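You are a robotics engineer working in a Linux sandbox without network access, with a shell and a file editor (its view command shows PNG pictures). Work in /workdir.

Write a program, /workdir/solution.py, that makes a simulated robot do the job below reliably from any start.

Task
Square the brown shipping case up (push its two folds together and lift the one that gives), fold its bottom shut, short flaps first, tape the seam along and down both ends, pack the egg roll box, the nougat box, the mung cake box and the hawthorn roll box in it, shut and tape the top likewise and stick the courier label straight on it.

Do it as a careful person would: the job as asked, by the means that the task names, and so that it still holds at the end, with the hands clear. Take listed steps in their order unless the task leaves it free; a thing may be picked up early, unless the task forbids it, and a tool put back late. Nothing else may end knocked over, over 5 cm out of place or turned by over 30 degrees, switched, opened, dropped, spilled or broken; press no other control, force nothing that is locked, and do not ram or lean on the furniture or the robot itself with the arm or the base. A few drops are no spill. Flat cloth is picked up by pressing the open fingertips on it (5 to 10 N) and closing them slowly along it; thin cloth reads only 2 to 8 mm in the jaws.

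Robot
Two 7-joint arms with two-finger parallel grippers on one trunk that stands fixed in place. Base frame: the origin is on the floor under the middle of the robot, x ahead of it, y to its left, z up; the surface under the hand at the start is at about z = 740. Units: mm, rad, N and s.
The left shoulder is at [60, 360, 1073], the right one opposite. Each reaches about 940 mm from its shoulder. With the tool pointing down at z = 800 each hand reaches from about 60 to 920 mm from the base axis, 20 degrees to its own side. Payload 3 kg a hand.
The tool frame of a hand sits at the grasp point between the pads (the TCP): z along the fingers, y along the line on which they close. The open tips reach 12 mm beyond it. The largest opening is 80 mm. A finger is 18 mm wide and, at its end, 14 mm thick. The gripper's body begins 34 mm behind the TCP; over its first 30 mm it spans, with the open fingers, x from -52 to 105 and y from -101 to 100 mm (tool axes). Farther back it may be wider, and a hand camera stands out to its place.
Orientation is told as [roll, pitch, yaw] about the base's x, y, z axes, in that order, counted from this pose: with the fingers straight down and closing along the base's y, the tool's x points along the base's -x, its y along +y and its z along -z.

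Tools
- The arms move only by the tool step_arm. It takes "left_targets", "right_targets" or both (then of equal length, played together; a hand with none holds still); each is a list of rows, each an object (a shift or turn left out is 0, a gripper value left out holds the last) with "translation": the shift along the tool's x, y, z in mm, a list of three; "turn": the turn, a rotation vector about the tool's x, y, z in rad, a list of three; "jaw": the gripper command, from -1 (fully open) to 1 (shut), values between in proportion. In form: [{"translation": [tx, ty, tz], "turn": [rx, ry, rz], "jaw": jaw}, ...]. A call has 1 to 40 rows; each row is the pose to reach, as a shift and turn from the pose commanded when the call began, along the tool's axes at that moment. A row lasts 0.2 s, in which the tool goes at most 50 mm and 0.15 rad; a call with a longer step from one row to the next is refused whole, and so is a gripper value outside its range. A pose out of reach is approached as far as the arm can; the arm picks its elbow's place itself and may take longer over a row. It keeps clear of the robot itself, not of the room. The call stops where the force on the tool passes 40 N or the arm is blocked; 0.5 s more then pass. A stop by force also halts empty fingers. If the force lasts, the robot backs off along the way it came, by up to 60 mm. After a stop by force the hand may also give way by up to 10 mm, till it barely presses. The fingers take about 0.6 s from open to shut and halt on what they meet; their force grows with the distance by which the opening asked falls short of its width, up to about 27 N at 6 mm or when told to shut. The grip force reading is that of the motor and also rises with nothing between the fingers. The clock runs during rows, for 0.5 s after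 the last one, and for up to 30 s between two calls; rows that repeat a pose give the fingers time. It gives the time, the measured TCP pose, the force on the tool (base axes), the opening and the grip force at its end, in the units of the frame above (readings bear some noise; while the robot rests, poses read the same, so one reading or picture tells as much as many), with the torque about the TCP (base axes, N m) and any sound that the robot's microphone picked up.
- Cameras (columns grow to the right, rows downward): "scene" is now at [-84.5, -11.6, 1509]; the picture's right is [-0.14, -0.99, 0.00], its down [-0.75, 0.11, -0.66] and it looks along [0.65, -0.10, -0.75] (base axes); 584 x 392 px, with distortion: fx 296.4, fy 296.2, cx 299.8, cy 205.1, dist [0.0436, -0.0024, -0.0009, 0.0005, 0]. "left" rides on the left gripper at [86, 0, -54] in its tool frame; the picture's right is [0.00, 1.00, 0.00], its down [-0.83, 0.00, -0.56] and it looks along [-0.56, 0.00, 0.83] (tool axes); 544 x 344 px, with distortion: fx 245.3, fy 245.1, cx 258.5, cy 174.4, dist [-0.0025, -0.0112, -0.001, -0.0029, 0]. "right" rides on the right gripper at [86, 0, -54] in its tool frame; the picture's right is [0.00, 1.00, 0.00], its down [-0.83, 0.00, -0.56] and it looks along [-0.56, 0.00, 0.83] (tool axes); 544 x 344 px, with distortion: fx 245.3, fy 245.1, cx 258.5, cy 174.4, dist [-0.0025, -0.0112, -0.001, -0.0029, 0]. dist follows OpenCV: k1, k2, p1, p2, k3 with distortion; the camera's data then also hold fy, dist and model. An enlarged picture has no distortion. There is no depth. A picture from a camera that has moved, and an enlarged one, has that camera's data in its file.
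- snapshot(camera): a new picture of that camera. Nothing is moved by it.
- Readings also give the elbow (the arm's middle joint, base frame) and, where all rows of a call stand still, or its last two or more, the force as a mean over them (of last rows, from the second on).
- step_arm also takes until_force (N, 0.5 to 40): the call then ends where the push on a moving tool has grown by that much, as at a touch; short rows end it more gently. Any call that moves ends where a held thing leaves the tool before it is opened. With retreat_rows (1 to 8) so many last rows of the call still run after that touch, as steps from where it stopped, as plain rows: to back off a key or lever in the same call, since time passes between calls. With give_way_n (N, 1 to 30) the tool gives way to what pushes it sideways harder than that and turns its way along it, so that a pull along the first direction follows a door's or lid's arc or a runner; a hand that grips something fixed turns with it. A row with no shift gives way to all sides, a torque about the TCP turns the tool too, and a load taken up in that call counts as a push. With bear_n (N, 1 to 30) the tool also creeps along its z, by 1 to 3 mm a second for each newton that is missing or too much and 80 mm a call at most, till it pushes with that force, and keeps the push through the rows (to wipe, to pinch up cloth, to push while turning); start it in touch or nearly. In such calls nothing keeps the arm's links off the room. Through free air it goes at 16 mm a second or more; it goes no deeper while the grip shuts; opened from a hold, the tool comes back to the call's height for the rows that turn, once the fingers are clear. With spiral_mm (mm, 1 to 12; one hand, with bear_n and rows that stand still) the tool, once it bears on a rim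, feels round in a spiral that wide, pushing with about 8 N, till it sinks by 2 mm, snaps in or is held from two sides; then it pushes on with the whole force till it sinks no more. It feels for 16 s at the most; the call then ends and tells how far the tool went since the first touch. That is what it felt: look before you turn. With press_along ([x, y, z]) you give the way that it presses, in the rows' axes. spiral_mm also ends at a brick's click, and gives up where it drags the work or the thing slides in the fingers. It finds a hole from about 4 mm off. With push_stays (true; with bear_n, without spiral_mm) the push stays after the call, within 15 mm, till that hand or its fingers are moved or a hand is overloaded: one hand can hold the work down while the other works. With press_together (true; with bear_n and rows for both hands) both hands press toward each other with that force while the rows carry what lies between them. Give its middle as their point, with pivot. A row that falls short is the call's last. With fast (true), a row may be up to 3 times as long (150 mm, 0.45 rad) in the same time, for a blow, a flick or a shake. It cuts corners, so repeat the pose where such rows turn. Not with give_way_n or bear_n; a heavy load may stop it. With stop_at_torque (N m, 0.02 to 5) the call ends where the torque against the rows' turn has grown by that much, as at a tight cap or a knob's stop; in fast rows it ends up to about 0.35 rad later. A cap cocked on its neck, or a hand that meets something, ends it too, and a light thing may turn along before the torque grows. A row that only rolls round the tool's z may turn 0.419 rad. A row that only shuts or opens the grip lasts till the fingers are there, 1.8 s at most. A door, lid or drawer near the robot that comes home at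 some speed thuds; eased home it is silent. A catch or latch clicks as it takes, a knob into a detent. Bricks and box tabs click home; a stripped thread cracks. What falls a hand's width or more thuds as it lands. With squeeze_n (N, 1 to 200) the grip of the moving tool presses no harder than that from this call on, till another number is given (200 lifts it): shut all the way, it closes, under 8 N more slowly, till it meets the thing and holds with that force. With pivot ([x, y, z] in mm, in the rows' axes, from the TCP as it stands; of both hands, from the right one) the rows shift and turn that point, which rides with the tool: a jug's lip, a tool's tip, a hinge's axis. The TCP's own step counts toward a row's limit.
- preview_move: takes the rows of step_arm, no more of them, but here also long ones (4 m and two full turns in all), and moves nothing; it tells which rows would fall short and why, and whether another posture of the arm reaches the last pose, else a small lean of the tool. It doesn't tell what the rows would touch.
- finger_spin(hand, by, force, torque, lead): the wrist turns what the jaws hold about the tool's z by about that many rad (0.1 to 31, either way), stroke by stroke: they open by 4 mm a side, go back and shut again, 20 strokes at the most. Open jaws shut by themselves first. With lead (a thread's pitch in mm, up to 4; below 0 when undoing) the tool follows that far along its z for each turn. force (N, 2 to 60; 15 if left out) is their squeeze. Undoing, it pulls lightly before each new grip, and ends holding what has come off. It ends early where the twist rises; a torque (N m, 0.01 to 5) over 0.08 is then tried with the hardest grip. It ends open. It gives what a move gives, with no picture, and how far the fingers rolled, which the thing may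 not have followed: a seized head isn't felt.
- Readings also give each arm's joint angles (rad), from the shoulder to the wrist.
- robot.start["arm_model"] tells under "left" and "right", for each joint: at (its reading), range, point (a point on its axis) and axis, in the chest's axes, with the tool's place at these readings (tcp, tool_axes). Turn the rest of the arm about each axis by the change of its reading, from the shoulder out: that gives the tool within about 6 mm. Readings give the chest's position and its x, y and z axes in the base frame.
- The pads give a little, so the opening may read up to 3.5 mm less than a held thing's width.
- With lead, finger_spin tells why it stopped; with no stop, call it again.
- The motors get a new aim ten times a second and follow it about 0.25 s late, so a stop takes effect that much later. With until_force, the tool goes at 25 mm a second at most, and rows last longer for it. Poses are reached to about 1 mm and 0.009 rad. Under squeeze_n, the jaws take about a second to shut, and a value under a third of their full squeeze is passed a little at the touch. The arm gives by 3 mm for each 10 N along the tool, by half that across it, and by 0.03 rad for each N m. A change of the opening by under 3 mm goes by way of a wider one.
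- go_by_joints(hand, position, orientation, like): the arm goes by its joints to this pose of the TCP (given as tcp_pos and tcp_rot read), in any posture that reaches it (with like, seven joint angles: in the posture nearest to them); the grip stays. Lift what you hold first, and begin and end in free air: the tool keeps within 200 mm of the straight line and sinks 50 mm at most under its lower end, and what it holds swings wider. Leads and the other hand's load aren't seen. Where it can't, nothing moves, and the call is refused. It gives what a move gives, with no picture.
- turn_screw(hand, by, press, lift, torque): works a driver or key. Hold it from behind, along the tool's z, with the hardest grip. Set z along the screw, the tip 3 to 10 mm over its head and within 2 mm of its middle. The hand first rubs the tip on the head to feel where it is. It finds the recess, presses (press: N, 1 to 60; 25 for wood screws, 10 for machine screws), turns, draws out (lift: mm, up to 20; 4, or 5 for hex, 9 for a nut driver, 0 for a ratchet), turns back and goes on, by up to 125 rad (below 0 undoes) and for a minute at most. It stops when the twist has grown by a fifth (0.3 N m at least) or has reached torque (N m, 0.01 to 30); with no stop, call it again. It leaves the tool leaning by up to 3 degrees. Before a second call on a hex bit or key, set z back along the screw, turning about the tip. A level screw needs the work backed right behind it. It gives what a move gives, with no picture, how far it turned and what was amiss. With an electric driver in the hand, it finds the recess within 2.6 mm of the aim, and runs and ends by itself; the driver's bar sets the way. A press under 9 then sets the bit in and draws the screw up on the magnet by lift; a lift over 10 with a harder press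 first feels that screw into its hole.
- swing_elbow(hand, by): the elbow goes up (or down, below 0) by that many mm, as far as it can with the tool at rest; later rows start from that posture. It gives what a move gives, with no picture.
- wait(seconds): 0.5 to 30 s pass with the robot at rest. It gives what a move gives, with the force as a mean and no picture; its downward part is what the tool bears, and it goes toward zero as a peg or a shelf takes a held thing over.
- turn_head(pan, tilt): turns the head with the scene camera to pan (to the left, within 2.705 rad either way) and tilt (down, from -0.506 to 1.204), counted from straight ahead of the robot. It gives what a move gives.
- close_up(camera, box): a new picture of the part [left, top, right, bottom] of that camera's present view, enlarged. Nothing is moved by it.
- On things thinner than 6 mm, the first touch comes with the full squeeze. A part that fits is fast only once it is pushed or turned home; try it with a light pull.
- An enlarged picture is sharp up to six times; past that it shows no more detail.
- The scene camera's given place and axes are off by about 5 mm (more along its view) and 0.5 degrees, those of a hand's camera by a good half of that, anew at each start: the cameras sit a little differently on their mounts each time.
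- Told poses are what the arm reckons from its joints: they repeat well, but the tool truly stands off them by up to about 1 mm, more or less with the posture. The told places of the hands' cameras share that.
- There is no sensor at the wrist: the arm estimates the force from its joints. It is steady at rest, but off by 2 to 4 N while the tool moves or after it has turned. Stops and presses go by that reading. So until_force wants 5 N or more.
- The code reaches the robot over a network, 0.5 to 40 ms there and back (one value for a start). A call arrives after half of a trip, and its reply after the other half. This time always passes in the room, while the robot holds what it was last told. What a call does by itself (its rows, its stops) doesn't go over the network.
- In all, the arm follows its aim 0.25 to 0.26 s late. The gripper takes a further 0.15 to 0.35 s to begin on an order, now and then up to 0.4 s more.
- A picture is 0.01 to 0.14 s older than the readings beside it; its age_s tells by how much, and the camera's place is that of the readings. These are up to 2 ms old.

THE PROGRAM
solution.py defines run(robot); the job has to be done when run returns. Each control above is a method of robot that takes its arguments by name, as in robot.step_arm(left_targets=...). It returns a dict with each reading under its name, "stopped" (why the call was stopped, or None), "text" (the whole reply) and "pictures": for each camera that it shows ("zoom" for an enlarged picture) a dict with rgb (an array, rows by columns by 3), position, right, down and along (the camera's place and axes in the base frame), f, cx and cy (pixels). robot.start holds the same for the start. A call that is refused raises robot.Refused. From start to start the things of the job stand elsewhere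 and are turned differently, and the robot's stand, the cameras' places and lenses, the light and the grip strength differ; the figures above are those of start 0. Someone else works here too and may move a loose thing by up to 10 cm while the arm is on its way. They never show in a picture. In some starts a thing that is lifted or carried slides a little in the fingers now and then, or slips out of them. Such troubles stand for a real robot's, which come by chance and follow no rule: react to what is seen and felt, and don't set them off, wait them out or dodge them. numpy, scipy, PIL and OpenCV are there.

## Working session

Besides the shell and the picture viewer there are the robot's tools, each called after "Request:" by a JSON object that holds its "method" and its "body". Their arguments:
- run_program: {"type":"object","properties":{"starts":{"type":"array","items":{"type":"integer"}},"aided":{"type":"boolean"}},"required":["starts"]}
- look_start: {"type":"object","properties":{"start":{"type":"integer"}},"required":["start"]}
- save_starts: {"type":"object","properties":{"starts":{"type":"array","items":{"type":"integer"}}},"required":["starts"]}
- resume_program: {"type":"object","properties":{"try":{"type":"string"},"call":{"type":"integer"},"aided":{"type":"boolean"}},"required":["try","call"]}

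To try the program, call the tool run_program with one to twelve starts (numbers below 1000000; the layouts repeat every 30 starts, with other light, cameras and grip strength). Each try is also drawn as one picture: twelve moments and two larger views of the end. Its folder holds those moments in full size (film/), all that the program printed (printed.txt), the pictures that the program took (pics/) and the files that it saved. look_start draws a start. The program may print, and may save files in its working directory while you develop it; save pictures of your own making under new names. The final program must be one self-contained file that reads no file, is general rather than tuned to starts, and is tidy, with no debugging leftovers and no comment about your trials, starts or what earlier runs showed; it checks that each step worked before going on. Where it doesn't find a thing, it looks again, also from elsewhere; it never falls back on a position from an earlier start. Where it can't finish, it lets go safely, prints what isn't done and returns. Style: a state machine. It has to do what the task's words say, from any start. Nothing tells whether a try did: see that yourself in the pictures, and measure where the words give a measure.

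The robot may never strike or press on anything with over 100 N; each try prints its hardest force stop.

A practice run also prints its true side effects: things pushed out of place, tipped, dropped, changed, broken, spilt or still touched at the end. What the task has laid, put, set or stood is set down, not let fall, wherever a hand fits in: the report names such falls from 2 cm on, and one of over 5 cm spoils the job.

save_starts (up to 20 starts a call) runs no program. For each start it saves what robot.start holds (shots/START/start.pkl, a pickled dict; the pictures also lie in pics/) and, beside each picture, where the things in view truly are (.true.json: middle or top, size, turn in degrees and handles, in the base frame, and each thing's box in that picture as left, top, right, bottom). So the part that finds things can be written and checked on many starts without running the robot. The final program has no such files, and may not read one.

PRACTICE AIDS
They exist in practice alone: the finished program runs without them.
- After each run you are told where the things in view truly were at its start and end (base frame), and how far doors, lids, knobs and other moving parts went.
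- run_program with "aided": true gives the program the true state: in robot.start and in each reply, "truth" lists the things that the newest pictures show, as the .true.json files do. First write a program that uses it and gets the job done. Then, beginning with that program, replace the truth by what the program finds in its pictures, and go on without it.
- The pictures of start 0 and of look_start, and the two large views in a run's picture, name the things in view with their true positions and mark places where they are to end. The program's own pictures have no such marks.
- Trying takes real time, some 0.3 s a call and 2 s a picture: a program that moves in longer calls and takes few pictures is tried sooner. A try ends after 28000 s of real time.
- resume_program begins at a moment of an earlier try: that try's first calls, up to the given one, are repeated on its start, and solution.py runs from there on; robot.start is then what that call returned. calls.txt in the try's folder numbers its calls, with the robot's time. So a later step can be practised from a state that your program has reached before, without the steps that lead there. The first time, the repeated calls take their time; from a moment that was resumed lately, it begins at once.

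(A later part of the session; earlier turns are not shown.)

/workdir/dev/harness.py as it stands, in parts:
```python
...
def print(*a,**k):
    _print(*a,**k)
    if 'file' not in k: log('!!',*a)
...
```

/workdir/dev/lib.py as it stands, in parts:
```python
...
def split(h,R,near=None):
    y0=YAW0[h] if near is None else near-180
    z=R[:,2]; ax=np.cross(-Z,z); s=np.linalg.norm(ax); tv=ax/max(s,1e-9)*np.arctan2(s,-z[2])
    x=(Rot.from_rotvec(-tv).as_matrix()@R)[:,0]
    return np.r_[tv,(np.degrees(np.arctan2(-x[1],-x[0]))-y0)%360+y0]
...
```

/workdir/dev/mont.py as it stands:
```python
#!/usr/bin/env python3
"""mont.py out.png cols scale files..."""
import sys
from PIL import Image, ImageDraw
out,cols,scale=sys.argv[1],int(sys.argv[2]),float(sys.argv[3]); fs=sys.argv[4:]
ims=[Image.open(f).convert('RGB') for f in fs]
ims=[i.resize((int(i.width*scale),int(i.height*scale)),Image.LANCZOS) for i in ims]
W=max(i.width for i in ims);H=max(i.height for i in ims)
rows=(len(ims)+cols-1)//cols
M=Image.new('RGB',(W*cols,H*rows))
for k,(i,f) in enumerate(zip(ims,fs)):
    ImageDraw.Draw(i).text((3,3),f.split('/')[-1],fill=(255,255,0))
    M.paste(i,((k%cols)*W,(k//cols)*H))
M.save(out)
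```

Request:
{"method": "run_program", "body": {"starts": [77,79,82,89,90,91,93,94,95,96]}}

```text
start 77: the program ran to its end; ended at 986 s after 481 calls; force stops 0; side effects: none; picture: runs/091_start77/film.png
truly, at the start (base frame, mm): brown shipping case middle [544.0, -30.0, 742.0], turned -98.0 degrees; egg roll box middle [593.0, 333.0, 767.0], turned 9.0 degrees; brown shipping case inside top [500.0, -24.0, 818.0], turned -98.0 degrees; nougat box middle [602.0, 249.0, 763.0], turned 4.0 degrees; mung cake box middle [710.0, 345.0, 765.0], turned 3.0 degrees; hawthorn roll box middle [719.0, 262.0, 766.0], turned 8.0 degrees; courier label middle [712.0, -60.0, 815.0], turned -90.0 degrees; brown shipping case back top flap middle [612.0, -191.0, 751.0], turned to 0.0 degrees (shut 90.0, open 0.0); brown shipping case back wall middle [524.0, -178.0, 751.0], turned to 178.0 degrees (shut 90.0, open 0.0); brown shipping case front top flap middle [632.0, -42.0, 742.0], turned to 0.0 degrees (shut 90.0, open 0.0); label feeder middle [750.0, -60.0, 777.0], turned -90.0 degrees; brown shipping case back bottom flap middle [436.0, -166.0, 751.0], turned to 0.0 degrees (shut 90.0, open 0.0); brown shipping case left top flap middle [633.0, -7.0, 748.0], turned to 0.0 degrees (shut 90.0, open 0.0); brown shipping case left wall middle [549.0, 5.0, 748.0], turned to 2.0 degrees (shut 90.0, open 0.0); brown shipping case front bottom flap middle [456.0, -18.0, 742.0], turned to 0.0 degrees (shut 90.0, open 0.0); brown shipping case left bottom flap middle [465.0, 16.0, 748.0], turned to 0.0 degrees (shut 90.0, open 0.0)
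truly, at the end (base frame, mm): brown shipping case middle [453.0, -146.0, 792.0], turned -90.0 degrees; courier label middle [415.0, -138.0, 845.0], turned 0.0 degrees; red tape gun middle [524.0, -485.0, 769.0], turned 0.0 degrees; brown shipping case right top flap middle [374.0, -222.0, 839.0], turned to 89.7 degrees (shut 90.0, open 0.0); brown shipping case right wall middle [376.0, -260.0, 792.0], turned to 87.5 degrees (shut 90.0, open 0.0); green order tray middle [656.0, 297.0, 746.0], turned -84.0 degrees; brown shipping case front top flap middle [415.0, -146.0, 843.0], turned to 89.9 degrees (shut 90.0, open 0.0); brown shipping case back top flap middle [338.0, -152.0, 843.0], turned to 89.7 degrees (shut 90.0, open 0.0); brown shipping case back wall middle [300.0, -151.0, 792.0], turned to 92.5 degrees (shut 90.0, open 0.0)
truly, parts that move: brown shipping case back top flap turns from 90 (shut) to 0 (open) degrees: 0 at the start, -87.1 to 90.2 on the way, 89.7 at the end; brown shipping case back wall turns from 90 (shut) to 0 (open) degrees: 178 at the start, 45.5 to 178 on the way, 92.5 at the end; brown shipping case front top flap turns from 90 (shut) to 0 (open) degrees: 0 at the start, -87.3 to 90.4 on the way, 89.9 at the end; brown shipping case back bottom flap turns from 90 (shut) to 0 (open) degrees: 0 at the start, -63.7 to 90.4 on the way, 90 at the end; brown shipping case left top flap turns from 90 (shut) to 0 (open) degrees: 0 at the start, -59 to 102.6 on the way, 89.7 at the end; brown shipping case left wall turns from 90 (shut) to 0 (open) degrees: 2 at the start, 2 to 134.5 on the way, 87.5 at the end; brown shipping case front bottom flap turns from 90 (shut) to 0 (open) degrees: 0 at the start, -63.4 to 90.3 on the way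, 90 at the end; brown shipping case left bottom flap turns from 90 (shut) to 0 (open) degrees: 0 at the start, 0 to 118.3 on the way, 89.7 at the end

start 79: the program ran to its end; ended at 989 s after 483 calls; force stops 0; side effects: none; picture: runs/091_start79/film.png
truly, at the start (base frame, mm): brown shipping case middle [437.0, -72.0, 742.0], turned -100.0 degrees; egg roll box middle [535.0, 216.0, 767.0], turned 5.0 degrees; brown shipping case inside top [393.0, -64.0, 818.0], turned -100.0 degrees; nougat box middle [539.0, 132.0, 763.0], turned 0.0 degrees; mung cake box middle [653.0, 220.0, 765.0], turned -1.0 degrees; hawthorn roll box middle [656.0, 136.0, 766.0], turned 4.0 degrees; courier label middle [670.0, 0.0, 815.0], turned -93.0 degrees; brown shipping case back top flap middle [498.0, -235.0, 751.0], turned to 0.0 degrees (shut 90.0, open 0.0); brown shipping case front top flap middle [524.0, -88.0, 742.0], turned to 0.0 degrees (shut 90.0, open 0.0); shipping case leaflet middle [808.0, -313.0, 873.0], turned -86.0 degrees; brown shipping case left top flap middle [526.0, -52.0, 748.0], turned to 0.0 degrees (shut 90.0, open 0.0); label feeder middle [708.0, -2.0, 777.0], turned -93.0 degrees; brown shipping case back wall middle [411.0, -220.0, 751.0], turned to 178.0 degrees (shut 90.0, open 0.0); green order tray middle [596.0, 176.0, 746.0], turned -88.0 degrees; red tape gun middle [513.0, -404.0, 769.0], turned -22.0 degrees; brown shipping case left wall middle [443.0, -38.0, 748.0], turned to 2.0 degrees (shut 90.0, open 0.0)
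truly, at the end (base frame, mm): brown shipping case middle [455.0, -141.0, 792.0], turned -90.0 degrees; courier label middle [417.0, -142.0, 845.0], turned 0.0 degrees; red tape gun middle [518.0, -406.0, 769.0], turned -21.0 degrees; brown shipping case right top flap middle [376.0, -218.0, 839.0], turned to 89.7 degrees (shut 90.0, open 0.0); brown shipping case right wall middle [378.0, -256.0, 792.0], turned to 87.6 degrees (shut 90.0, open 0.0); green order tray middle [596.0, 176.0, 746.0], turned -88.0 degrees; brown shipping case front top flap middle [417.0, -141.0, 843.0], turned to 89.9 degrees (shut 90.0, open 0.0); brown shipping case back top flap middle [340.0, -147.0, 843.0], turned to 89.7 degrees (shut 90.0, open 0.0); brown shipping case back wall middle [302.0, -147.0, 792.0], turned to 92.4 degrees (shut 90.0, open 0.0); brown shipping case left wall middle [379.0, -32.0, 792.0], turned to 87.6 degrees (shut 90.0, open 0.0)
truly, parts that move: brown shipping case back top flap turns from 90 (shut) to 0 (open) degrees: 0 at the start, -86.9 to 90.3 on the way, 89.7 at the end; brown shipping case front top flap turns from 90 (shut) to 0 (open) degrees: 0 at the start, -87.9 to 90.4 on the way, 89.9 at the end; brown shipping case left top flap turns from 90 (shut) to 0 (open) degrees: 0 at the start, -66.5 to 102.6 on the way, 89.7 at the end; brown shipping case back wall turns from 90 (shut) to 0 (open) degrees: 178 at the start, 45.8 to 178 on the way, 92.4 at the end; brown shipping case left wall turns from 90 (shut) to 0 (open) degrees: 2 at the start, 2 to 134.2 on the way, 87.6 at the end; brown shipping case back bottom flap turns from 90 (shut) to 0 (open) degrees: 0 at the start, -63.9 to 90.4 on the way, 90 at the end; brown shipping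 case right bottom flap turns from 90 (shut) to 0 (open) degrees: -0 at the start, -0 to 119.2 on the way, 89.7 at the end; brown shipping case right top flap turns from 90 (shut) to 0 (open) degrees: -0 at the start, -57.2 to 107.7 on the way, 89.7 at the end

start 82: the program ran to its end; ended at 1343 s after 653 calls; force stops 0; side effects: none; picture: runs/091_start82/film.png
truly, at the start (base frame, mm): brown shipping case middle [566.0, -165.0, 742.0], turned -117.0 degrees; egg roll box middle [611.0, 86.0, 767.0], turned 91.0 degrees; brown shipping case inside top [526.0, -145.0, 818.0], turned -117.0 degrees; nougat box middle [695.0, 83.0, 763.0], turned 86.0 degrees; mung cake box middle [614.0, 204.0, 765.0], turned 85.0 degrees; hawthorn roll box middle [698.0, 201.0, 766.0], turned 90.0 degrees; courier label middle [792.0, -111.0, 815.0], turned -80.0 degrees; green order tray middle [655.0, 143.0, 746.0], turned -2.0 degrees; brown shipping case back wall middle [497.0, -299.0, 751.0], turned to 178.0 degrees (shut 90.0, open 0.0); brown shipping case back top flap middle [575.0, -339.0, 751.0], turned to 0.0 degrees (shut 90.0, open 0.0); brown shipping case back bottom flap middle [418.0, -258.0, 751.0], turned to 0.0 degrees (shut 90.0, open 0.0); brown shipping case front top flap middle [644.0, -206.0, 742.0], turned to 0.0 degrees (shut 90.0, open 0.0); red tape gun middle [530.0, -528.0, 769.0], turned 8.0 degrees; brown shipping case left wall middle [582.0, -134.0, 748.0], turned to 2.0 degrees (shut 90.0, open 0.0); brown shipping case left top flap middle [657.0, -173.0, 748.0], turned to 0.0 degrees (shut 90.0, open 0.0); brown shipping case front bottom flap middle [487.0, -125.0, 742.0], turned to 0.0 degrees (shut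 90.0, open 0.0)
truly, at the end (base frame, mm): brown shipping case middle [505.0, -146.0, 792.0], turned -91.0 degrees; courier label middle [466.0, -146.0, 845.0], turned -1.0 degrees; red tape gun middle [531.0, -530.0, 769.0], turned 8.0 degrees; brown shipping case right top flap middle [426.0, -222.0, 839.0], turned to 89.7 degrees (shut 90.0, open 0.0); brown shipping case right wall middle [427.0, -260.0, 792.0], turned to 87.4 degrees (shut 90.0, open 0.0); brown shipping case back top flap middle [390.0, -151.0, 843.0], turned to 89.7 degrees (shut 90.0, open 0.0); brown shipping case front top flap middle [467.0, -146.0, 843.0], turned to 89.9 degrees (shut 90.0, open 0.0); brown shipping case back wall middle [351.0, -151.0, 792.0], turned to 92.6 degrees (shut 90.0, open 0.0); green order tray middle [655.0, 143.0, 746.0], turned -2.0 degrees; brown shipping case back bottom flap middle [390.0, -151.0, 742.0], turned to 90.0 degrees (shut 90.0, open 0.0)
truly, parts that move: brown shipping case back wall turns from 90 (shut) to 0 (open) degrees: 178 at the start, 45.4 to 178 on the way, 92.6 at the end; brown shipping case back top flap turns from 90 (shut) to 0 (open) degrees: 0 at the start, -87.1 to 90.3 on the way, 89.7 at the end; brown shipping case back bottom flap turns from 90 (shut) to 0 (open) degrees: 0 at the start, -63.5 to 90.4 on the way, 90 at the end; brown shipping case front top flap turns from 90 (shut) to 0 (open) degrees: 0 at the start, -87.2 to 90.4 on the way, 89.9 at the end; brown shipping case left wall turns from 90 (shut) to 0 (open) degrees: 2 at the start, 2 to 134.6 on the way, 87.4 at the end; brown shipping case left top flap turns from 90 (shut) to 0 (open) degrees: 0 at the start, -60.2 to 102.6 on the way, 89.7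 at the end; brown shipping case front bottom flap turns from 90 (shut) to 0 (open) degrees: 0 at the start, -63.2 to 90.2 on the way, 90 at the end; brown shipping case right bottom flap turns from 90 (shut) to 0 (open) degrees: -0 at the start, -0 to 116.5 on the way, 89.7 at the end
Setback while taping the top: the tape does not run down the left end.
Setback while taping the top: the tape did not take.

start 89: the program ran to its end; ended at 1010 s after 491 calls; force stops 0; side effects: none; picture: runs/091_start89/film.png
truly, at the start (base frame, mm): brown shipping case middle [616.0, -218.0, 742.0], turned -70.0 degrees; egg roll box middle [654.0, 206.0, 767.0], turned -108.0 degrees; brown shipping case inside top [574.0, -234.0, 818.0], turned -70.0 degrees; nougat box middle [576.0, 236.0, 763.0], turned -113.0 degrees; mung cake box middle [612.0, 95.0, 765.0], turned -114.0 degrees; hawthorn roll box middle [534.0, 126.0, 766.0], turned -109.0 degrees; courier label middle [874.0, -131.0, 815.0], turned -117.0 degrees; brown shipping case back bottom flap middle [584.0, -390.0, 751.0], turned to 0.0 degrees (shut 90.0, open 0.0); brown shipping case front bottom flap middle [533.0, -249.0, 742.0], turned to 0.0 degrees (shut 90.0, open 0.0); brown shipping case back wall middle [667.0, -359.0, 751.0], turned to 178.0 degrees (shut 90.0, open 0.0); brown shipping case left bottom flap middle [524.0, -215.0, 748.0], turned to 0.0 degrees (shut 90.0, open 0.0); green order tray middle [594.0, 166.0, 746.0], turned 159.0 degrees; brown shipping case left wall middle [604.0, -185.0, 748.0], turned to 2.0 degrees (shut 90.0, open 0.0); brown shipping case back top flap middle [751.0, -329.0, 751.0], turned to 0.0 degrees (shut 90.0, open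 0.0); brown shipping case front top flap middle [700.0, -188.0, 742.0], turned to 0.0 degrees (shut 90.0, open 0.0); brown shipping case left top flap middle [684.0, -156.0, 748.0], turned to 0.0 degrees (shut 90.0, open 0.0)
truly, at the end (base frame, mm): brown shipping case middle [557.0, -147.0, 792.0], turned -91.0 degrees; courier label middle [521.0, -147.0, 845.0], turned 0.0 degrees; brown shipping case right top flap middle [478.0, -223.0, 839.0], turned to 89.7 degrees (shut 90.0, open 0.0); brown shipping case right wall middle [478.0, -261.0, 792.0], turned to 87.5 degrees (shut 90.0, open 0.0); red tape gun middle [650.0, -587.0, 769.0], turned -8.0 degrees; brown shipping case back top flap middle [442.0, -152.0, 843.0], turned to 89.7 degrees (shut 90.0, open 0.0); green order tray middle [594.0, 166.0, 746.0], turned 159.0 degrees; brown shipping case front top flap middle [519.0, -146.0, 843.0], turned to 89.9 degrees (shut 90.0, open 0.0); brown shipping case back wall middle [404.0, -151.0, 792.0], turned to 92.5 degrees (shut 90.0, open 0.0)
truly, parts that move: brown shipping case back bottom flap turns from 90 (shut) to 0 (open) degrees: 0 at the start, -63.6 to 90.4 on the way, 90 at the end; brown shipping case front bottom flap turns from 90 (shut) to 0 (open) degrees: 0 at the start, -63 to 90.1 on the way, 90 at the end; brown shipping case back wall turns from 90 (shut) to 0 (open) degrees: 178 at the start, 45.2 to 178 on the way, 92.5 at the end; brown shipping case left bottom flap turns from 90 (shut) to 0 (open) degrees: 0 at the start, 0 to 115.1 on the way, 89.7 at the end; brown shipping case left wall turns from 90 (shut) to 0 (open) degrees: 2 at the start, 2 to 134.8 on the way, 87.5 at the end; brown shipping case back top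 flap turns from 90 (shut) to 0 (open) degrees: 0 at the start, -87.1 to 90.1 on the way, 89.7 at the end; brown shipping case front top flap turns from 90 (shut) to 0 (open) degrees: 0 at the start, -87.7 to 90.4 on the way, 89.9 at the end; brown shipping case left top flap turns from 90 (shut) to 0 (open) degrees: 0 at the start, -67.1 to 102.6 on the way, 89.7 at the end

start 90: the program ran to its end; ended at 1111 s after 536 calls; force stops 0; side effects: none; picture: runs/091_start90/film.png
truly, at the start (base frame, mm): egg roll box middle [613.0, 237.0, 767.0], turned -82.0 degrees; brown shipping case inside top [402.0, -225.0, 818.0], turned -74.0 degrees; nougat box middle [530.0, 229.0, 763.0], turned -87.0 degrees; mung cake box middle [624.0, 119.0, 765.0], turned -88.0 degrees; hawthorn roll box middle [540.0, 112.0, 766.0], turned -83.0 degrees; courier label middle [695.0, -168.0, 815.0], turned -65.0 degrees; brown shipping case back wall middle [485.0, -358.0, 751.0], turned to 178.0 degrees (shut 90.0, open 0.0); brown shipping case back top flap middle [571.0, -334.0, 751.0], turned to 0.0 degrees (shut 90.0, open 0.0); green order tray middle [577.0, 174.0, 746.0], turned -175.0 degrees; brown shipping case back bottom flap middle [400.0, -382.0, 751.0], turned to 0.0 degrees (shut 90.0, open 0.0); brown shipping case front top flap middle [530.0, -190.0, 742.0], turned to 0.0 degrees (shut 90.0, open 0.0); brown shipping case left wall middle [435.0, -180.0, 748.0], turned to 2.0 degrees (shut 90.0, open 0.0); brown shipping case left top flap middle [517.0, -157.0, 748.0], turned to 0.0 degrees (shut 90.0, open 0.0); brown shipping case front bottom flap middle [359.0, -237.0, 742.0], turned to 0.0 degrees (shut 90.0, open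 0.0); red tape gun middle [473.0, -618.0, 769.0], turned -21.0 degrees; shipping case leaflet middle [805.0, -502.0, 873.0], turned -89.0 degrees
truly, at the end (base frame, mm): brown shipping case middle [454.0, -141.0, 792.0], turned -90.0 degrees; courier label middle [417.0, -141.0, 845.0], turned 0.0 degrees; red tape gun middle [473.0, -617.0, 769.0], turned -20.0 degrees; brown shipping case right top flap middle [376.0, -219.0, 839.0], turned to 89.7 degrees (shut 90.0, open 0.0); brown shipping case right wall middle [377.0, -257.0, 792.0], turned to 87.5 degrees (shut 90.0, open 0.0); green order tray middle [577.0, 174.0, 746.0], turned -175.0 degrees; brown shipping case front top flap middle [416.0, -142.0, 843.0], turned to 90.1 degrees (shut 90.0, open 0.0); brown shipping case back top flap middle [339.0, -148.0, 843.0], turned to 89.9 degrees (shut 90.0, open 0.0); shipping case leaflet middle [805.0, -502.0, 873.0], turned -89.0 degrees; brown shipping case back wall middle [300.0, -148.0, 792.0], turned to 92.5 degrees (shut 90.0, open 0.0); brown shipping case left wall middle [377.0, -33.0, 792.0], turned to 87.5 degrees (shut 90.0, open 0.0)
truly, parts that move: brown shipping case back wall turns from 90 (shut) to 0 (open) degrees: 178 at the start, 45.6 to 178 on the way, 92.5 at the end; brown shipping case back top flap turns from 90 (shut) to 0 (open) degrees: 0 at the start, -86.3 to 90.3 on the way, 89.9 at the end; brown shipping case back bottom flap turns from 90 (shut) to 0 (open) degrees: 0 at the start, -62.9 to 90.4 on the way, 90 at the end; brown shipping case front top flap turns from 90 (shut) to 0 (open) degrees: 0 at the start, -86.9 to 90.4 on the way, 90.1 at the end; brown shipping case left wall turns from 90 (shut) to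 0 (open) degrees: 2 at the start, 2 to 134.4 on the way, 87.5 at the end; brown shipping case left top flap turns from 90 (shut) to 0 (open) degrees: 0 at the start, -63.9 to 102.6 on the way, 89.7 at the end; brown shipping case front bottom flap turns from 90 (shut) to 0 (open) degrees: 0 at the start, -62.7 to 90.2 on the way, 90 at the end; brown shipping case left bottom flap turns from 90 (shut) to 0 (open) degrees: 0 at the start, 0 to 116.9 on the way, 89.7 at the end
Setback while taping the top: a move was cut short (stopped in row 1 (right hand): the held thing left the tool; the commanded pose is now the measured one).

start 91: the program ran to its end; ended at 1018 s after 500 calls; force stops 0; side effects: none; picture: runs/091_start91/film.png
truly, at the start (base frame, mm): egg roll box middle [569.0, 226.0, 767.0], turned -87.0 degrees; brown shipping case inside top [446.0, -159.0, 818.0], turned -67.0 degrees; nougat box middle [485.0, 226.0, 763.0], turned -92.0 degrees; mung cake box middle [569.0, 108.0, 765.0], turned -93.0 degrees; hawthorn roll box middle [485.0, 108.0, 766.0], turned -88.0 degrees; courier label middle [725.0, -110.0, 815.0], turned -82.0 degrees; brown shipping case back top flap middle [628.0, -244.0, 751.0], turned to 0.0 degrees (shut 90.0, open 0.0); brown shipping case back wall middle [546.0, -279.0, 751.0], turned to 178.0 degrees (shut 90.0, open 0.0); label feeder middle [763.0, -104.0, 777.0], turned -82.0 degrees; brown shipping case back bottom flap middle [465.0, -314.0, 751.0], turned to 0.0 degrees (shut 90.0, open 0.0); brown shipping case front top flap middle [568.0, -106.0, 742.0], turned to 0.0 degrees (shut 90.0, open 0.0); shipping case leaflet middle [869.0, -399.0, 873.0], turned -89.0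 degrees; red tape gun middle [534.0, -469.0, 769.0], turned -11.0 degrees; green order tray middle [527.0, 167.0, 746.0], turned -180.0 degrees; brown shipping case left top flap middle [551.0, -75.0, 748.0], turned to 0.0 degrees (shut 90.0, open 0.0); brown shipping case left wall middle [473.0, -109.0, 748.0], turned to 2.0 degrees (shut 90.0, open 0.0)
truly, at the end (base frame, mm): brown shipping case middle [466.0, -142.0, 792.0], turned -90.0 degrees; courier label middle [430.0, -141.0, 845.0], turned 0.0 degrees; red tape gun middle [530.0, -470.0, 769.0], turned -11.0 degrees; brown shipping case right top flap middle [388.0, -219.0, 839.0], turned to 89.7 degrees (shut 90.0, open 0.0); brown shipping case right wall middle [390.0, -257.0, 792.0], turned to 87.6 degrees (shut 90.0, open 0.0); green order tray middle [527.0, 167.0, 746.0], turned -180.0 degrees; brown shipping case front top flap middle [428.0, -142.0, 843.0], turned to 90.0 degrees (shut 90.0, open 0.0); brown shipping case back top flap middle [351.0, -149.0, 843.0], turned to 89.8 degrees (shut 90.0, open 0.0); brown shipping case back wall middle [313.0, -149.0, 792.0], turned to 92.4 degrees (shut 90.0, open 0.0); brown shipping case left wall middle [389.0, -34.0, 792.0], turned to 87.6 degrees (shut 90.0, open 0.0)
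truly, parts that move: brown shipping case back top flap turns from 90 (shut) to 0 (open) degrees: 0 at the start, -87.5 to 90.2 on the way, 89.8 at the end; brown shipping case back wall turns from 90 (shut) to 0 (open) degrees: 178 at the start, 45.7 to 178 on the way, 92.4 at the end; brown shipping case back bottom flap turns from 90 (shut) to 0 (open) degrees: 0 at the start, -62.7 to 90.4 on the way, 90 at the end; brown shipping case front top flap turns from 90 (shut) to 0 (open) degrees: 0 at the start, -87.3 to 90.4 on the way, 90 at the end; brown shipping case left top flap turns from 90 (shut) to 0 (open) degrees: 0 at the start, -60.7 to 102.6 on the way, 89.7 at the end; brown shipping case left wall turns from 90 (shut) to 0 (open) degrees: 2 at the start, 2 to 134.3 on the way, 87.6 at the end; brown shipping case front bottom flap turns from 90 (shut) to 0 (open) degrees: 0 at the start, -63.1 to 90.3 on the way, 90 at the end; brown shipping case left bottom flap turns from 90 (shut) to 0 (open) degrees: 0 at the start, 0 to 117.5 on the way, 89.7 at the end

start 93: the program ran to its end; ended at 981 s after 476 calls; force stops 0; side effects: none; picture: runs/091_start93/film.png
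truly, at the start (base frame, mm): brown shipping case middle [496.0, -64.0, 742.0], turned -123.0 degrees; egg roll box middle [496.0, 334.0, 767.0], turned -109.0 degrees; brown shipping case inside top [459.0, -40.0, 818.0], turned -123.0 degrees; nougat box middle [418.0, 365.0, 763.0], turned -114.0 degrees; mung cake box middle [452.0, 224.0, 765.0], turned -115.0 degrees; hawthorn roll box middle [374.0, 256.0, 766.0], turned -110.0 degrees; courier label middle [698.0, -9.0, 815.0], turned -80.0 degrees; brown shipping case front top flap middle [570.0, -113.0, 742.0], turned to 0.0 degrees (shut 90.0, open 0.0); brown shipping case left top flap middle [586.0, -82.0, 748.0], turned to 0.0 degrees (shut 90.0, open 0.0); shipping case leaflet middle [789.0, -375.0, 873.0], turned -99.0 degrees; brown shipping case back top flap middle [488.0, -238.0, 751.0], turned to 0.0 degrees (shut 90.0, open 0.0); label feeder middle [735.0, -2.0, 777.0], turned -80.0 degrees; green order tray middle [435.0, 295.0, 746.0], turned 158.0 degrees; brown shipping case left wall middle [515.0, -35.0, 748.0], turned to 2.0 degrees (shut 90.0, open 0.0); brown shipping case back wall middle [414.0, -190.0, 751.0], turned to 178.0 degrees (shut 90.0, open 0.0); red tape gun middle [465.0, -416.0, 769.0], turned -12.0 degrees
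truly, at the end (base frame, mm): brown shipping case middle [456.0, -143.0, 792.0], turned -91.0 degrees; courier label middle [417.0, -142.0, 845.0], turned -1.0 degrees; red tape gun middle [466.0, -415.0, 769.0], turned -11.0 degrees; green order tray middle [435.0, 295.0, 746.0], turned 158.0 degrees; brown shipping case right top flap middle [377.0, -219.0, 839.0], turned to 89.7 degrees (shut 90.0, open 0.0); brown shipping case right wall middle [378.0, -257.0, 792.0], turned to 87.4 degrees (shut 90.0, open 0.0); brown shipping case front top flap middle [418.0, -143.0, 843.0], turned to 90.0 degrees (shut 90.0, open 0.0); brown shipping case back top flap middle [341.0, -148.0, 843.0], turned to 89.8 degrees (shut 90.0, open 0.0); shipping case leaflet middle [789.0, -375.0, 873.0], turned -99.0 degrees; brown shipping case back wall middle [302.0, -148.0, 792.0], turned to 92.6 degrees (shut 90.0, open 0.0)
truly, parts that move: brown shipping case front top flap turns from 90 (shut) to 0 (open) degrees: 0 at the start, -86.9 to 90.4 on the way, 90 at the end; brown shipping case left top flap turns from 90 (shut) to 0 (open) degrees: 0 at the start, -57 to 102.6 on the way, 89.7 at the end; brown shipping case back top flap turns from 90 (shut) to 0 (open) degrees: 0 at the start, -87.8 to 90.1 on the way, 89.8 at the end; brown shipping case left wall turns from 90 (shut) to 0 (open) degrees: 2 at the start, 2 to 134.4 on the way, 87.4 at the end; brown shipping case back wall turns from 90 (shut) to 0 (open) degrees: 178 at the start, 45.6 to 178 on the way, 92.6 at the end; brown shipping case left bottom flap turns from 90 (shut) to 0 (open) degrees: 0 at the start, 0 to 118.8 on the way, 89.7 at the end; brown shipping case right bottom flap turns from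 90 (shut) to 0 (open) degrees: -0 at the start, -0 to 116 on the way, 89.7 at the end; brown shipping case back bottom flap turns from 90 (shut) to 0 (open) degrees: 0 at the start, -63.4 to 90.4 on the way, 90 at the end

start 94: the program ran to its end; ended at 1005 s after 492 calls; force stops 0; side effects: none; picture: runs/091_start94/film.png
truly, at the start (base frame, mm): brown shipping case middle [447.0, -212.0, 742.0], turned -90.0 degrees; egg roll box middle [327.0, 180.0, 767.0], turned 8.0 degrees; brown shipping case inside top [402.0, -212.0, 818.0], turned -90.0 degrees; nougat box middle [335.0, 97.0, 763.0], turned 3.0 degrees; mung cake box middle [445.0, 191.0, 765.0], turned 2.0 degrees; hawthorn roll box middle [452.0, 107.0, 766.0], turned 7.0 degrees; courier label middle [635.0, -163.0, 815.0], turned -96.0 degrees; brown shipping case back top flap middle [535.0, -362.0, 751.0], turned to 0.0 degrees (shut 90.0, open 0.0); brown shipping case back wall middle [446.0, -362.0, 751.0], turned to 178.0 degrees (shut 90.0, open 0.0); green order tray middle [390.0, 144.0, 746.0], turned -85.0 degrees; red tape gun middle [429.0, -558.0, 769.0], turned 3.0 degrees; shipping case leaflet middle [821.0, -494.0, 873.0], turned -87.0 degrees; brown shipping case back bottom flap middle [357.0, -362.0, 751.0], turned to 0.0 degrees (shut 90.0, open 0.0); brown shipping case front top flap middle [535.0, -213.0, 742.0], turned to 0.0 degrees (shut 90.0, open 0.0); brown shipping case left top flap middle [532.0, -177.0, 748.0], turned to 0.0 degrees (shut 90.0, open 0.0); label feeder middle [672.0, -167.0, 777.0], turned -96.0 degrees
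truly, at the end (base frame, mm): brown shipping case middle [455.0, -140.0, 792.0], turned -90.0 degrees; courier label middle [417.0, -139.0, 845.0], turned 0.0 degrees; red tape gun middle [437.0, -562.0, 769.0], turned 3.0 degrees; brown shipping case right top flap middle [377.0, -217.0, 839.0], turned to 89.7 degrees (shut 90.0, open 0.0); brown shipping case right wall middle [378.0, -255.0, 792.0], turned to 87.6 degrees (shut 90.0, open 0.0); green order tray middle [390.0, 144.0, 746.0], turned -85.0 degrees; brown shipping case front top flap middle [417.0, -140.0, 843.0], turned to 90.0 degrees (shut 90.0, open 0.0); brown shipping case back top flap middle [339.0, -146.0, 843.0], turned to 89.9 degrees (shut 90.0, open 0.0); brown shipping case back wall middle [301.0, -146.0, 792.0], turned to 92.4 degrees (shut 90.0, open 0.0); shipping case leaflet middle [821.0, -494.0, 873.0], turned -87.0 degrees; brown shipping case left wall middle [378.0, -31.0, 792.0], turned to 87.6 degrees (shut 90.0, open 0.0)
truly, parts that move: brown shipping case back top flap turns from 90 (shut) to 0 (open) degrees: 0 at the start, -87.5 to 90.3 on the way, 89.9 at the end; brown shipping case back wall turns from 90 (shut) to 0 (open) degrees: 178 at the start, 45.7 to 178 on the way, 92.4 at the end; brown shipping case back bottom flap turns from 90 (shut) to 0 (open) degrees: 0 at the start, -63.1 to 90.4 on the way, 90 at the end; brown shipping case front top flap turns from 90 (shut) to 0 (open) degrees: 0 at the start, -86.6 to 90.4 on the way, 90 at the end; brown shipping case left top flap turns from 90 (shut) to 0 (open) degrees: 0 at the start, -58.8 to 102.6 on the way, 89.7 at the end; brown shipping case front bottom flap turns from 90 (shut) to 0 (open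) degrees: 0 at the start, -63.1 to 90.3 on the way, 90 at the end; brown shipping case left wall turns from 90 (shut) to 0 (open) degrees: 2 at the start, 2 to 134.3 on the way, 87.6 at the end; brown shipping case left bottom flap turns from 90 (shut) to 0 (open) degrees: 0 at the start, 0 to 117.4 on the way, 89.7 at the end

start 95: the program ran to its end; ended at 1037 s after 500 calls; force stops 0; side effects: none; picture: runs/091_start95/film.png
truly, at the start (base frame, mm): brown shipping case middle [491.0, -197.0, 742.0], turned -79.0 degrees; egg roll box middle [652.0, 169.0, 767.0], turned -129.0 degrees; brown shipping case inside top [447.0, -206.0, 818.0], turned -79.0 degrees; nougat box middle [590.0, 225.0, 763.0], turned -134.0 degrees; mung cake box middle [574.0, 81.0, 765.0], turned -135.0 degrees; hawthorn roll box middle [511.0, 137.0, 766.0], turned -130.0 degrees; courier label middle [691.0, -154.0, 815.0], turned -82.0 degrees; green order tray middle [582.0, 153.0, 746.0], turned 138.0 degrees; brown shipping case back top flap middle [607.0, -327.0, 751.0], turned to 0.0 degrees (shut 90.0, open 0.0); brown shipping case back wall middle [520.0, -344.0, 751.0], turned to 178.0 degrees (shut 90.0, open 0.0); label feeder middle [728.0, -149.0, 777.0], turned -82.0 degrees; brown shipping case front top flap middle [578.0, -180.0, 742.0], turned to 0.0 degrees (shut 90.0, open 0.0); brown shipping case left top flap middle [567.0, -146.0, 748.0], turned to 0.0 degrees (shut 90.0, open 0.0); brown shipping case left wall middle [484.0, -163.0, 748.0], turned to 2.0 degrees (shut 90.0, open 0.0); brown shipping case back bottom flap middle [433.0, -361.0, 751.0], turned to 0.0 degrees (shut 90.0, open 0.0); shipping case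 leaflet middle [880.0, -507.0, 873.0], turned -94.0 degrees
truly, at the end (base frame, mm): brown shipping case middle [456.0, -146.0, 792.0], turned -90.0 degrees; courier label middle [417.0, -146.0, 845.0], turned 1.0 degrees; red tape gun middle [551.0, -587.0, 769.0], turned 25.0 degrees; brown shipping case right top flap middle [378.0, -222.0, 839.0], turned to 89.7 degrees (shut 90.0, open 0.0); brown shipping case right wall middle [379.0, -260.0, 792.0], turned to 87.5 degrees (shut 90.0, open 0.0); green order tray middle [582.0, 153.0, 746.0], turned 138.0 degrees; brown shipping case front top flap middle [418.0, -145.0, 843.0], turned to 90.0 degrees (shut 90.0, open 0.0); brown shipping case back top flap middle [341.0, -152.0, 843.0], turned to 89.8 degrees (shut 90.0, open 0.0); brown shipping case back wall middle [303.0, -152.0, 792.0], turned to 92.5 degrees (shut 90.0, open 0.0)
truly, parts that move: brown shipping case back top flap turns from 90 (shut) to 0 (open) degrees: 0 at the start, -87.9 to 90.1 on the way, 89.8 at the end; brown shipping case back wall turns from 90 (shut) to 0 (open) degrees: 178 at the start, 45.7 to 178 on the way, 92.5 at the end; brown shipping case front top flap turns from 90 (shut) to 0 (open) degrees: 0 at the start, -87.4 to 90.4 on the way, 90 at the end; brown shipping case left top flap turns from 90 (shut) to 0 (open) degrees: 0 at the start, -64 to 102.6 on the way, 89.7 at the end; brown shipping case left wall turns from 90 (shut) to 0 (open) degrees: 2 at the start, 2 to 134.3 on the way, 87.5 at the end; brown shipping case back bottom flap turns from 90 (shut) to 0 (open) degrees: 0 at the start, -63.4 to 90.4 on the way, 90 at the end; brown shipping case front bottom flap turns from 90 (shut) to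 0 (open) degrees: 0 at the start, -63.2 to 90.3 on the way, 90 at the end; brown shipping case left bottom flap turns from 90 (shut) to 0 (open) degrees: 0 at the start, 0 to 116.3 on the way, 89.7 at the end
Setback while packing the boxes: a move was cut short (stopped in row 9 (left hand): the held thing left the tool; the commanded pose is now the measured one).
Setback while packing the boxes: a move was cut short (stopped in row 8 (left hand): the held thing left the tool; the commanded pose is now the measured one).

start 96: the program ran to its end; ended at 1180 s after 576 calls; force stops 0; side effects: none; picture: runs/091_start96/film.png
truly, at the start (base frame, mm): brown shipping case middle [500.0, -156.0, 742.0], turned -71.0 degrees; egg roll box middle [805.0, 77.0, 767.0], turned -168.0 degrees; brown shipping case inside top [458.0, -171.0, 818.0], turned -71.0 degrees; nougat box middle [792.0, 160.0, 763.0], turned -173.0 degrees; mung cake box middle [688.0, 59.0, 765.0], turned -174.0 degrees; hawthorn roll box middle [676.0, 142.0, 766.0], turned -169.0 degrees; courier label middle [686.0, -171.0, 815.0], turned -77.0 degrees; brown shipping case back bottom flap middle [465.0, -327.0, 751.0], turned to 0.0 degrees (shut 90.0, open 0.0); brown shipping case back wall middle [549.0, -298.0, 751.0], turned to 178.0 degrees (shut 90.0, open 0.0); brown shipping case front bottom flap middle [416.0, -185.0, 742.0], turned to 0.0 degrees (shut 90.0, open 0.0); brown shipping case left bottom flap middle [408.0, -151.0, 748.0], turned to 0.0 degrees (shut 90.0, open 0.0); brown shipping case back top flap middle [633.0, -269.0, 751.0], turned to 0.0 degrees (shut 90.0, open 0.0); brown shipping case left wall middle [488.0, -123.0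, 748.0], turned to 2.0 degrees (shut 90.0, open 0.0); brown shipping case front top flap middle [584.0, -127.0, 742.0], turned to 0.0 degrees (shut 90.0, open 0.0); brown shipping case left top flap middle [569.0, -95.0, 748.0], turned to 0.0 degrees (shut 90.0, open 0.0); label feeder middle [723.0, -163.0, 777.0], turned -77.0 degrees
truly, at the end (base frame, mm): brown shipping case middle [463.0, -145.0, 792.0], turned -90.0 degrees; courier label middle [424.0, -144.0, 845.0], turned 0.0 degrees; red tape gun middle [550.0, -519.0, 769.0], turned -17.0 degrees; brown shipping case right top flap middle [385.0, -222.0, 839.0], turned to 89.7 degrees (shut 90.0, open 0.0); brown shipping case right wall middle [386.0, -260.0, 792.0], turned to 87.5 degrees (shut 90.0, open 0.0); brown shipping case front top flap middle [425.0, -145.0, 843.0], turned to 90.0 degrees (shut 90.0, open 0.0); brown shipping case back top flap middle [348.0, -151.0, 843.0], turned to 89.8 degrees (shut 90.0, open 0.0); brown shipping case back wall middle [310.0, -151.0, 792.0], turned to 92.5 degrees (shut 90.0, open 0.0)
truly, parts that move: brown shipping case back bottom flap turns from 90 (shut) to 0 (open) degrees: 0 at the start, -63 to 90.4 on the way, 90 at the end; brown shipping case back wall turns from 90 (shut) to 0 (open) degrees: 178 at the start, 45.6 to 178 on the way, 92.5 at the end; brown shipping case front bottom flap turns from 90 (shut) to 0 (open) degrees: 0 at the start, -63.6 to 90.3 on the way, 90 at the end; brown shipping case left bottom flap turns from 90 (shut) to 0 (open) degrees: 0 at the start, 0 to 117.1 on the way, 89.7 at the end; brown shipping case back top flap turns from 90 (shut) to 0 (open) degrees: 0 at the start, -87.7 to 90.2 on the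 way, 89.8 at the end; brown shipping case left wall turns from 90 (shut) to 0 (open) degrees: 2 at the start, 2 to 134.4 on the way, 87.5 at the end; brown shipping case front top flap turns from 90 (shut) to 0 (open) degrees: 0 at the start, -87.2 to 90.4 on the way, 90 at the end; brown shipping case left top flap turns from 90 (shut) to 0 (open) degrees: 0 at the start, -61.9 to 102.6 on the way, 89.7 at the end
Setback while taping the top: the tape did not take.
```

```bash
cd /workdir && md5sum solution.py; python3 dev/chk.py 091; python3 - <<'EOF'
import glob,subprocess
fs=[f for f in sorted(glob.glob('/workdir/runs/091_start82/pics/*.png')) if int(f.split('/')[-1].split('_')[0])>=440]
print([f.split('/')[-1][:-4] for f in fs])
EOF
```

```text
9a50344ecccb8b811aa66e818a1a51a1  solution.py
['455_right', '462_zoom', '463_zoom', '466_left', '473_zoom', '474_zoom', '488_right', '491_zoom', '494_right', '496_right', '500_right', '502_right', '508_right', '530_right', '542_zoom', '543_zoom', '557_right', '560_zoom', '563_right', '565_right', '569_right', '571_right', '577_right', '628_right', '635_zoom', '636_zoom', '638_left', '642_right', '645_zoom', '656_zoom', '657_zoom', '659_right', '660_right', '662_right', '664_right', '669_right', '670_zoom', '679_zoom', '689_zoom', '690_zoom', '691_zoom', '694_right', '696_right', '700_right', '702_right', '705_right', '712_zoom']
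```

View /tmp/chk0.png

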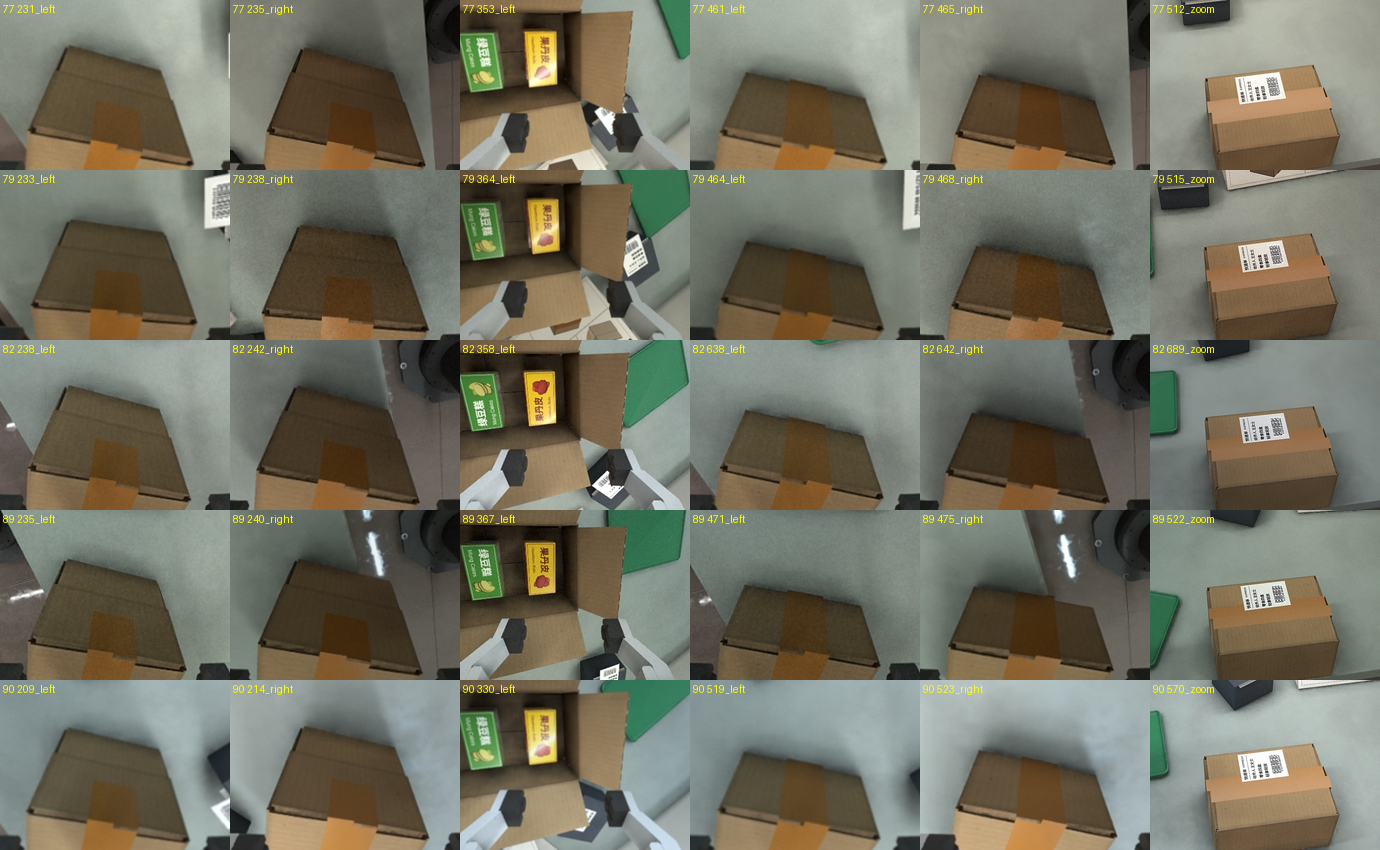

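View /tmp/chk1.png

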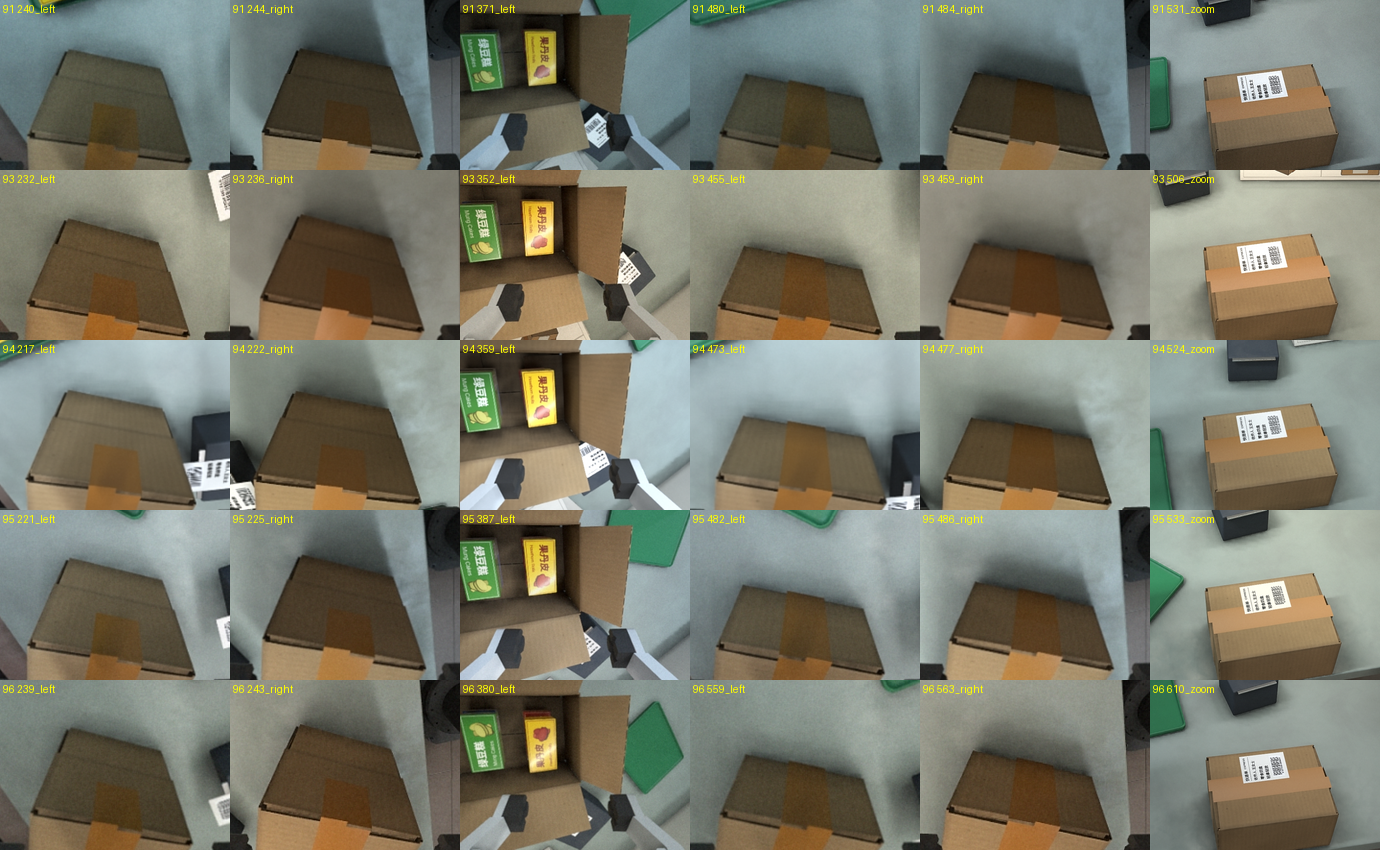

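View /workdir/runs/091_start82/film.png

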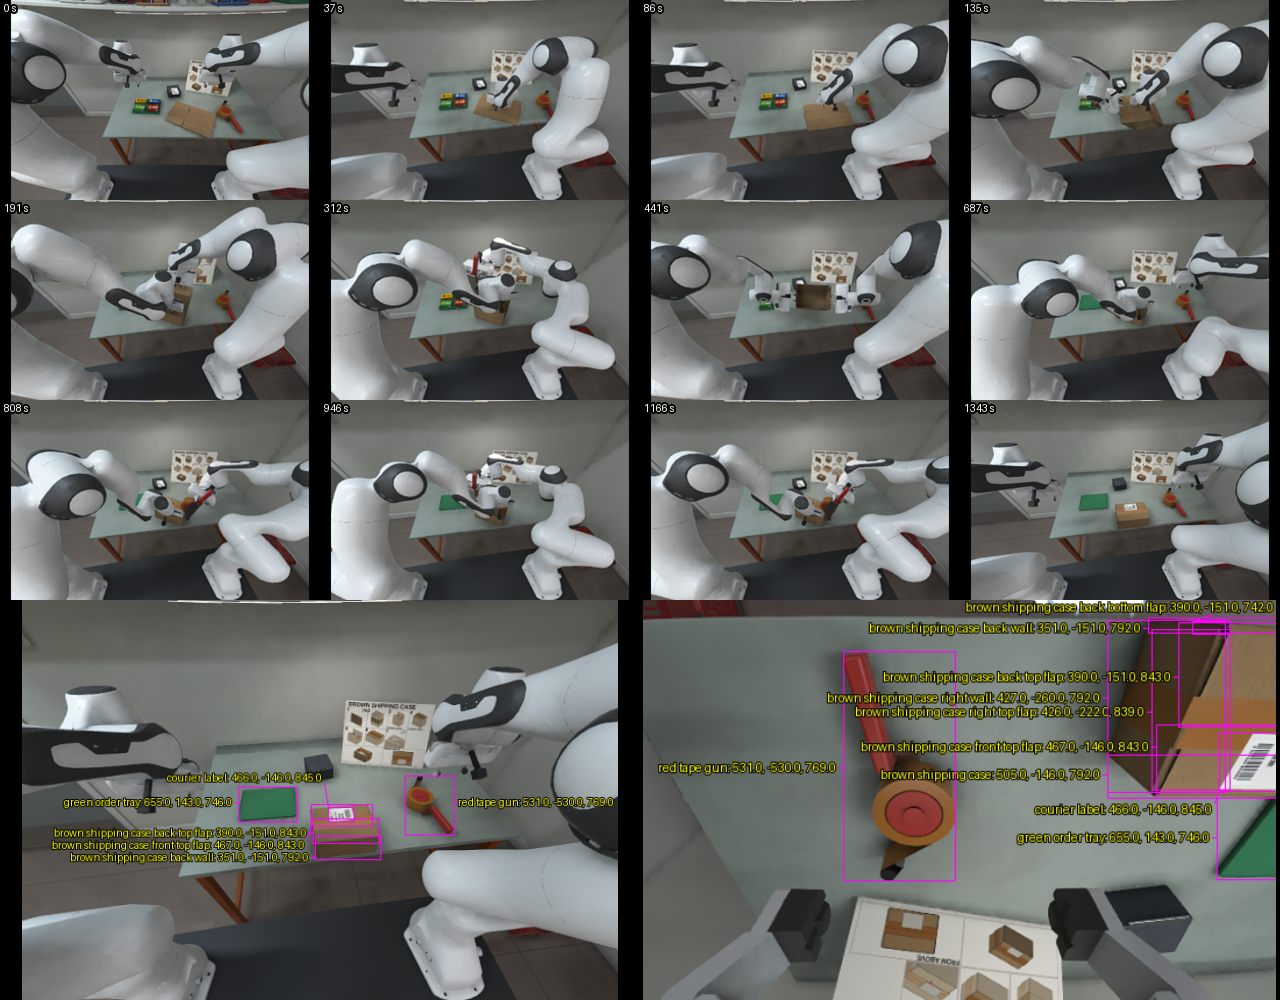

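```bash
cd /workdir && python3 dev/mont.py /tmp/m.png 3 0.9 runs/091_start82/pics/466_left.png runs/091_start82/pics/638_left.png $(ls runs/091_start95/film/*.png | tail -1) $(ls runs/091_start90/film/*.png | tail -1) $(ls runs/091_start96/film/*.png | tail -1) $(ls runs/091_start95/pics/*zoom.png | tail -5 | head -1); cmp solution.py runs/091_start96/solution.py && echo same; grep -nE "open\(|truth|pickle|imread|print\(" solution.py
```

```text
same
955:        print(f"Setback while {doing}: {setback}.")
964:        print("Not done:", ", ".join(left if state == "return_gun" else left[:-1]) + ".")
1650:            print("Not done: the label is on the case, but not straight.")
```

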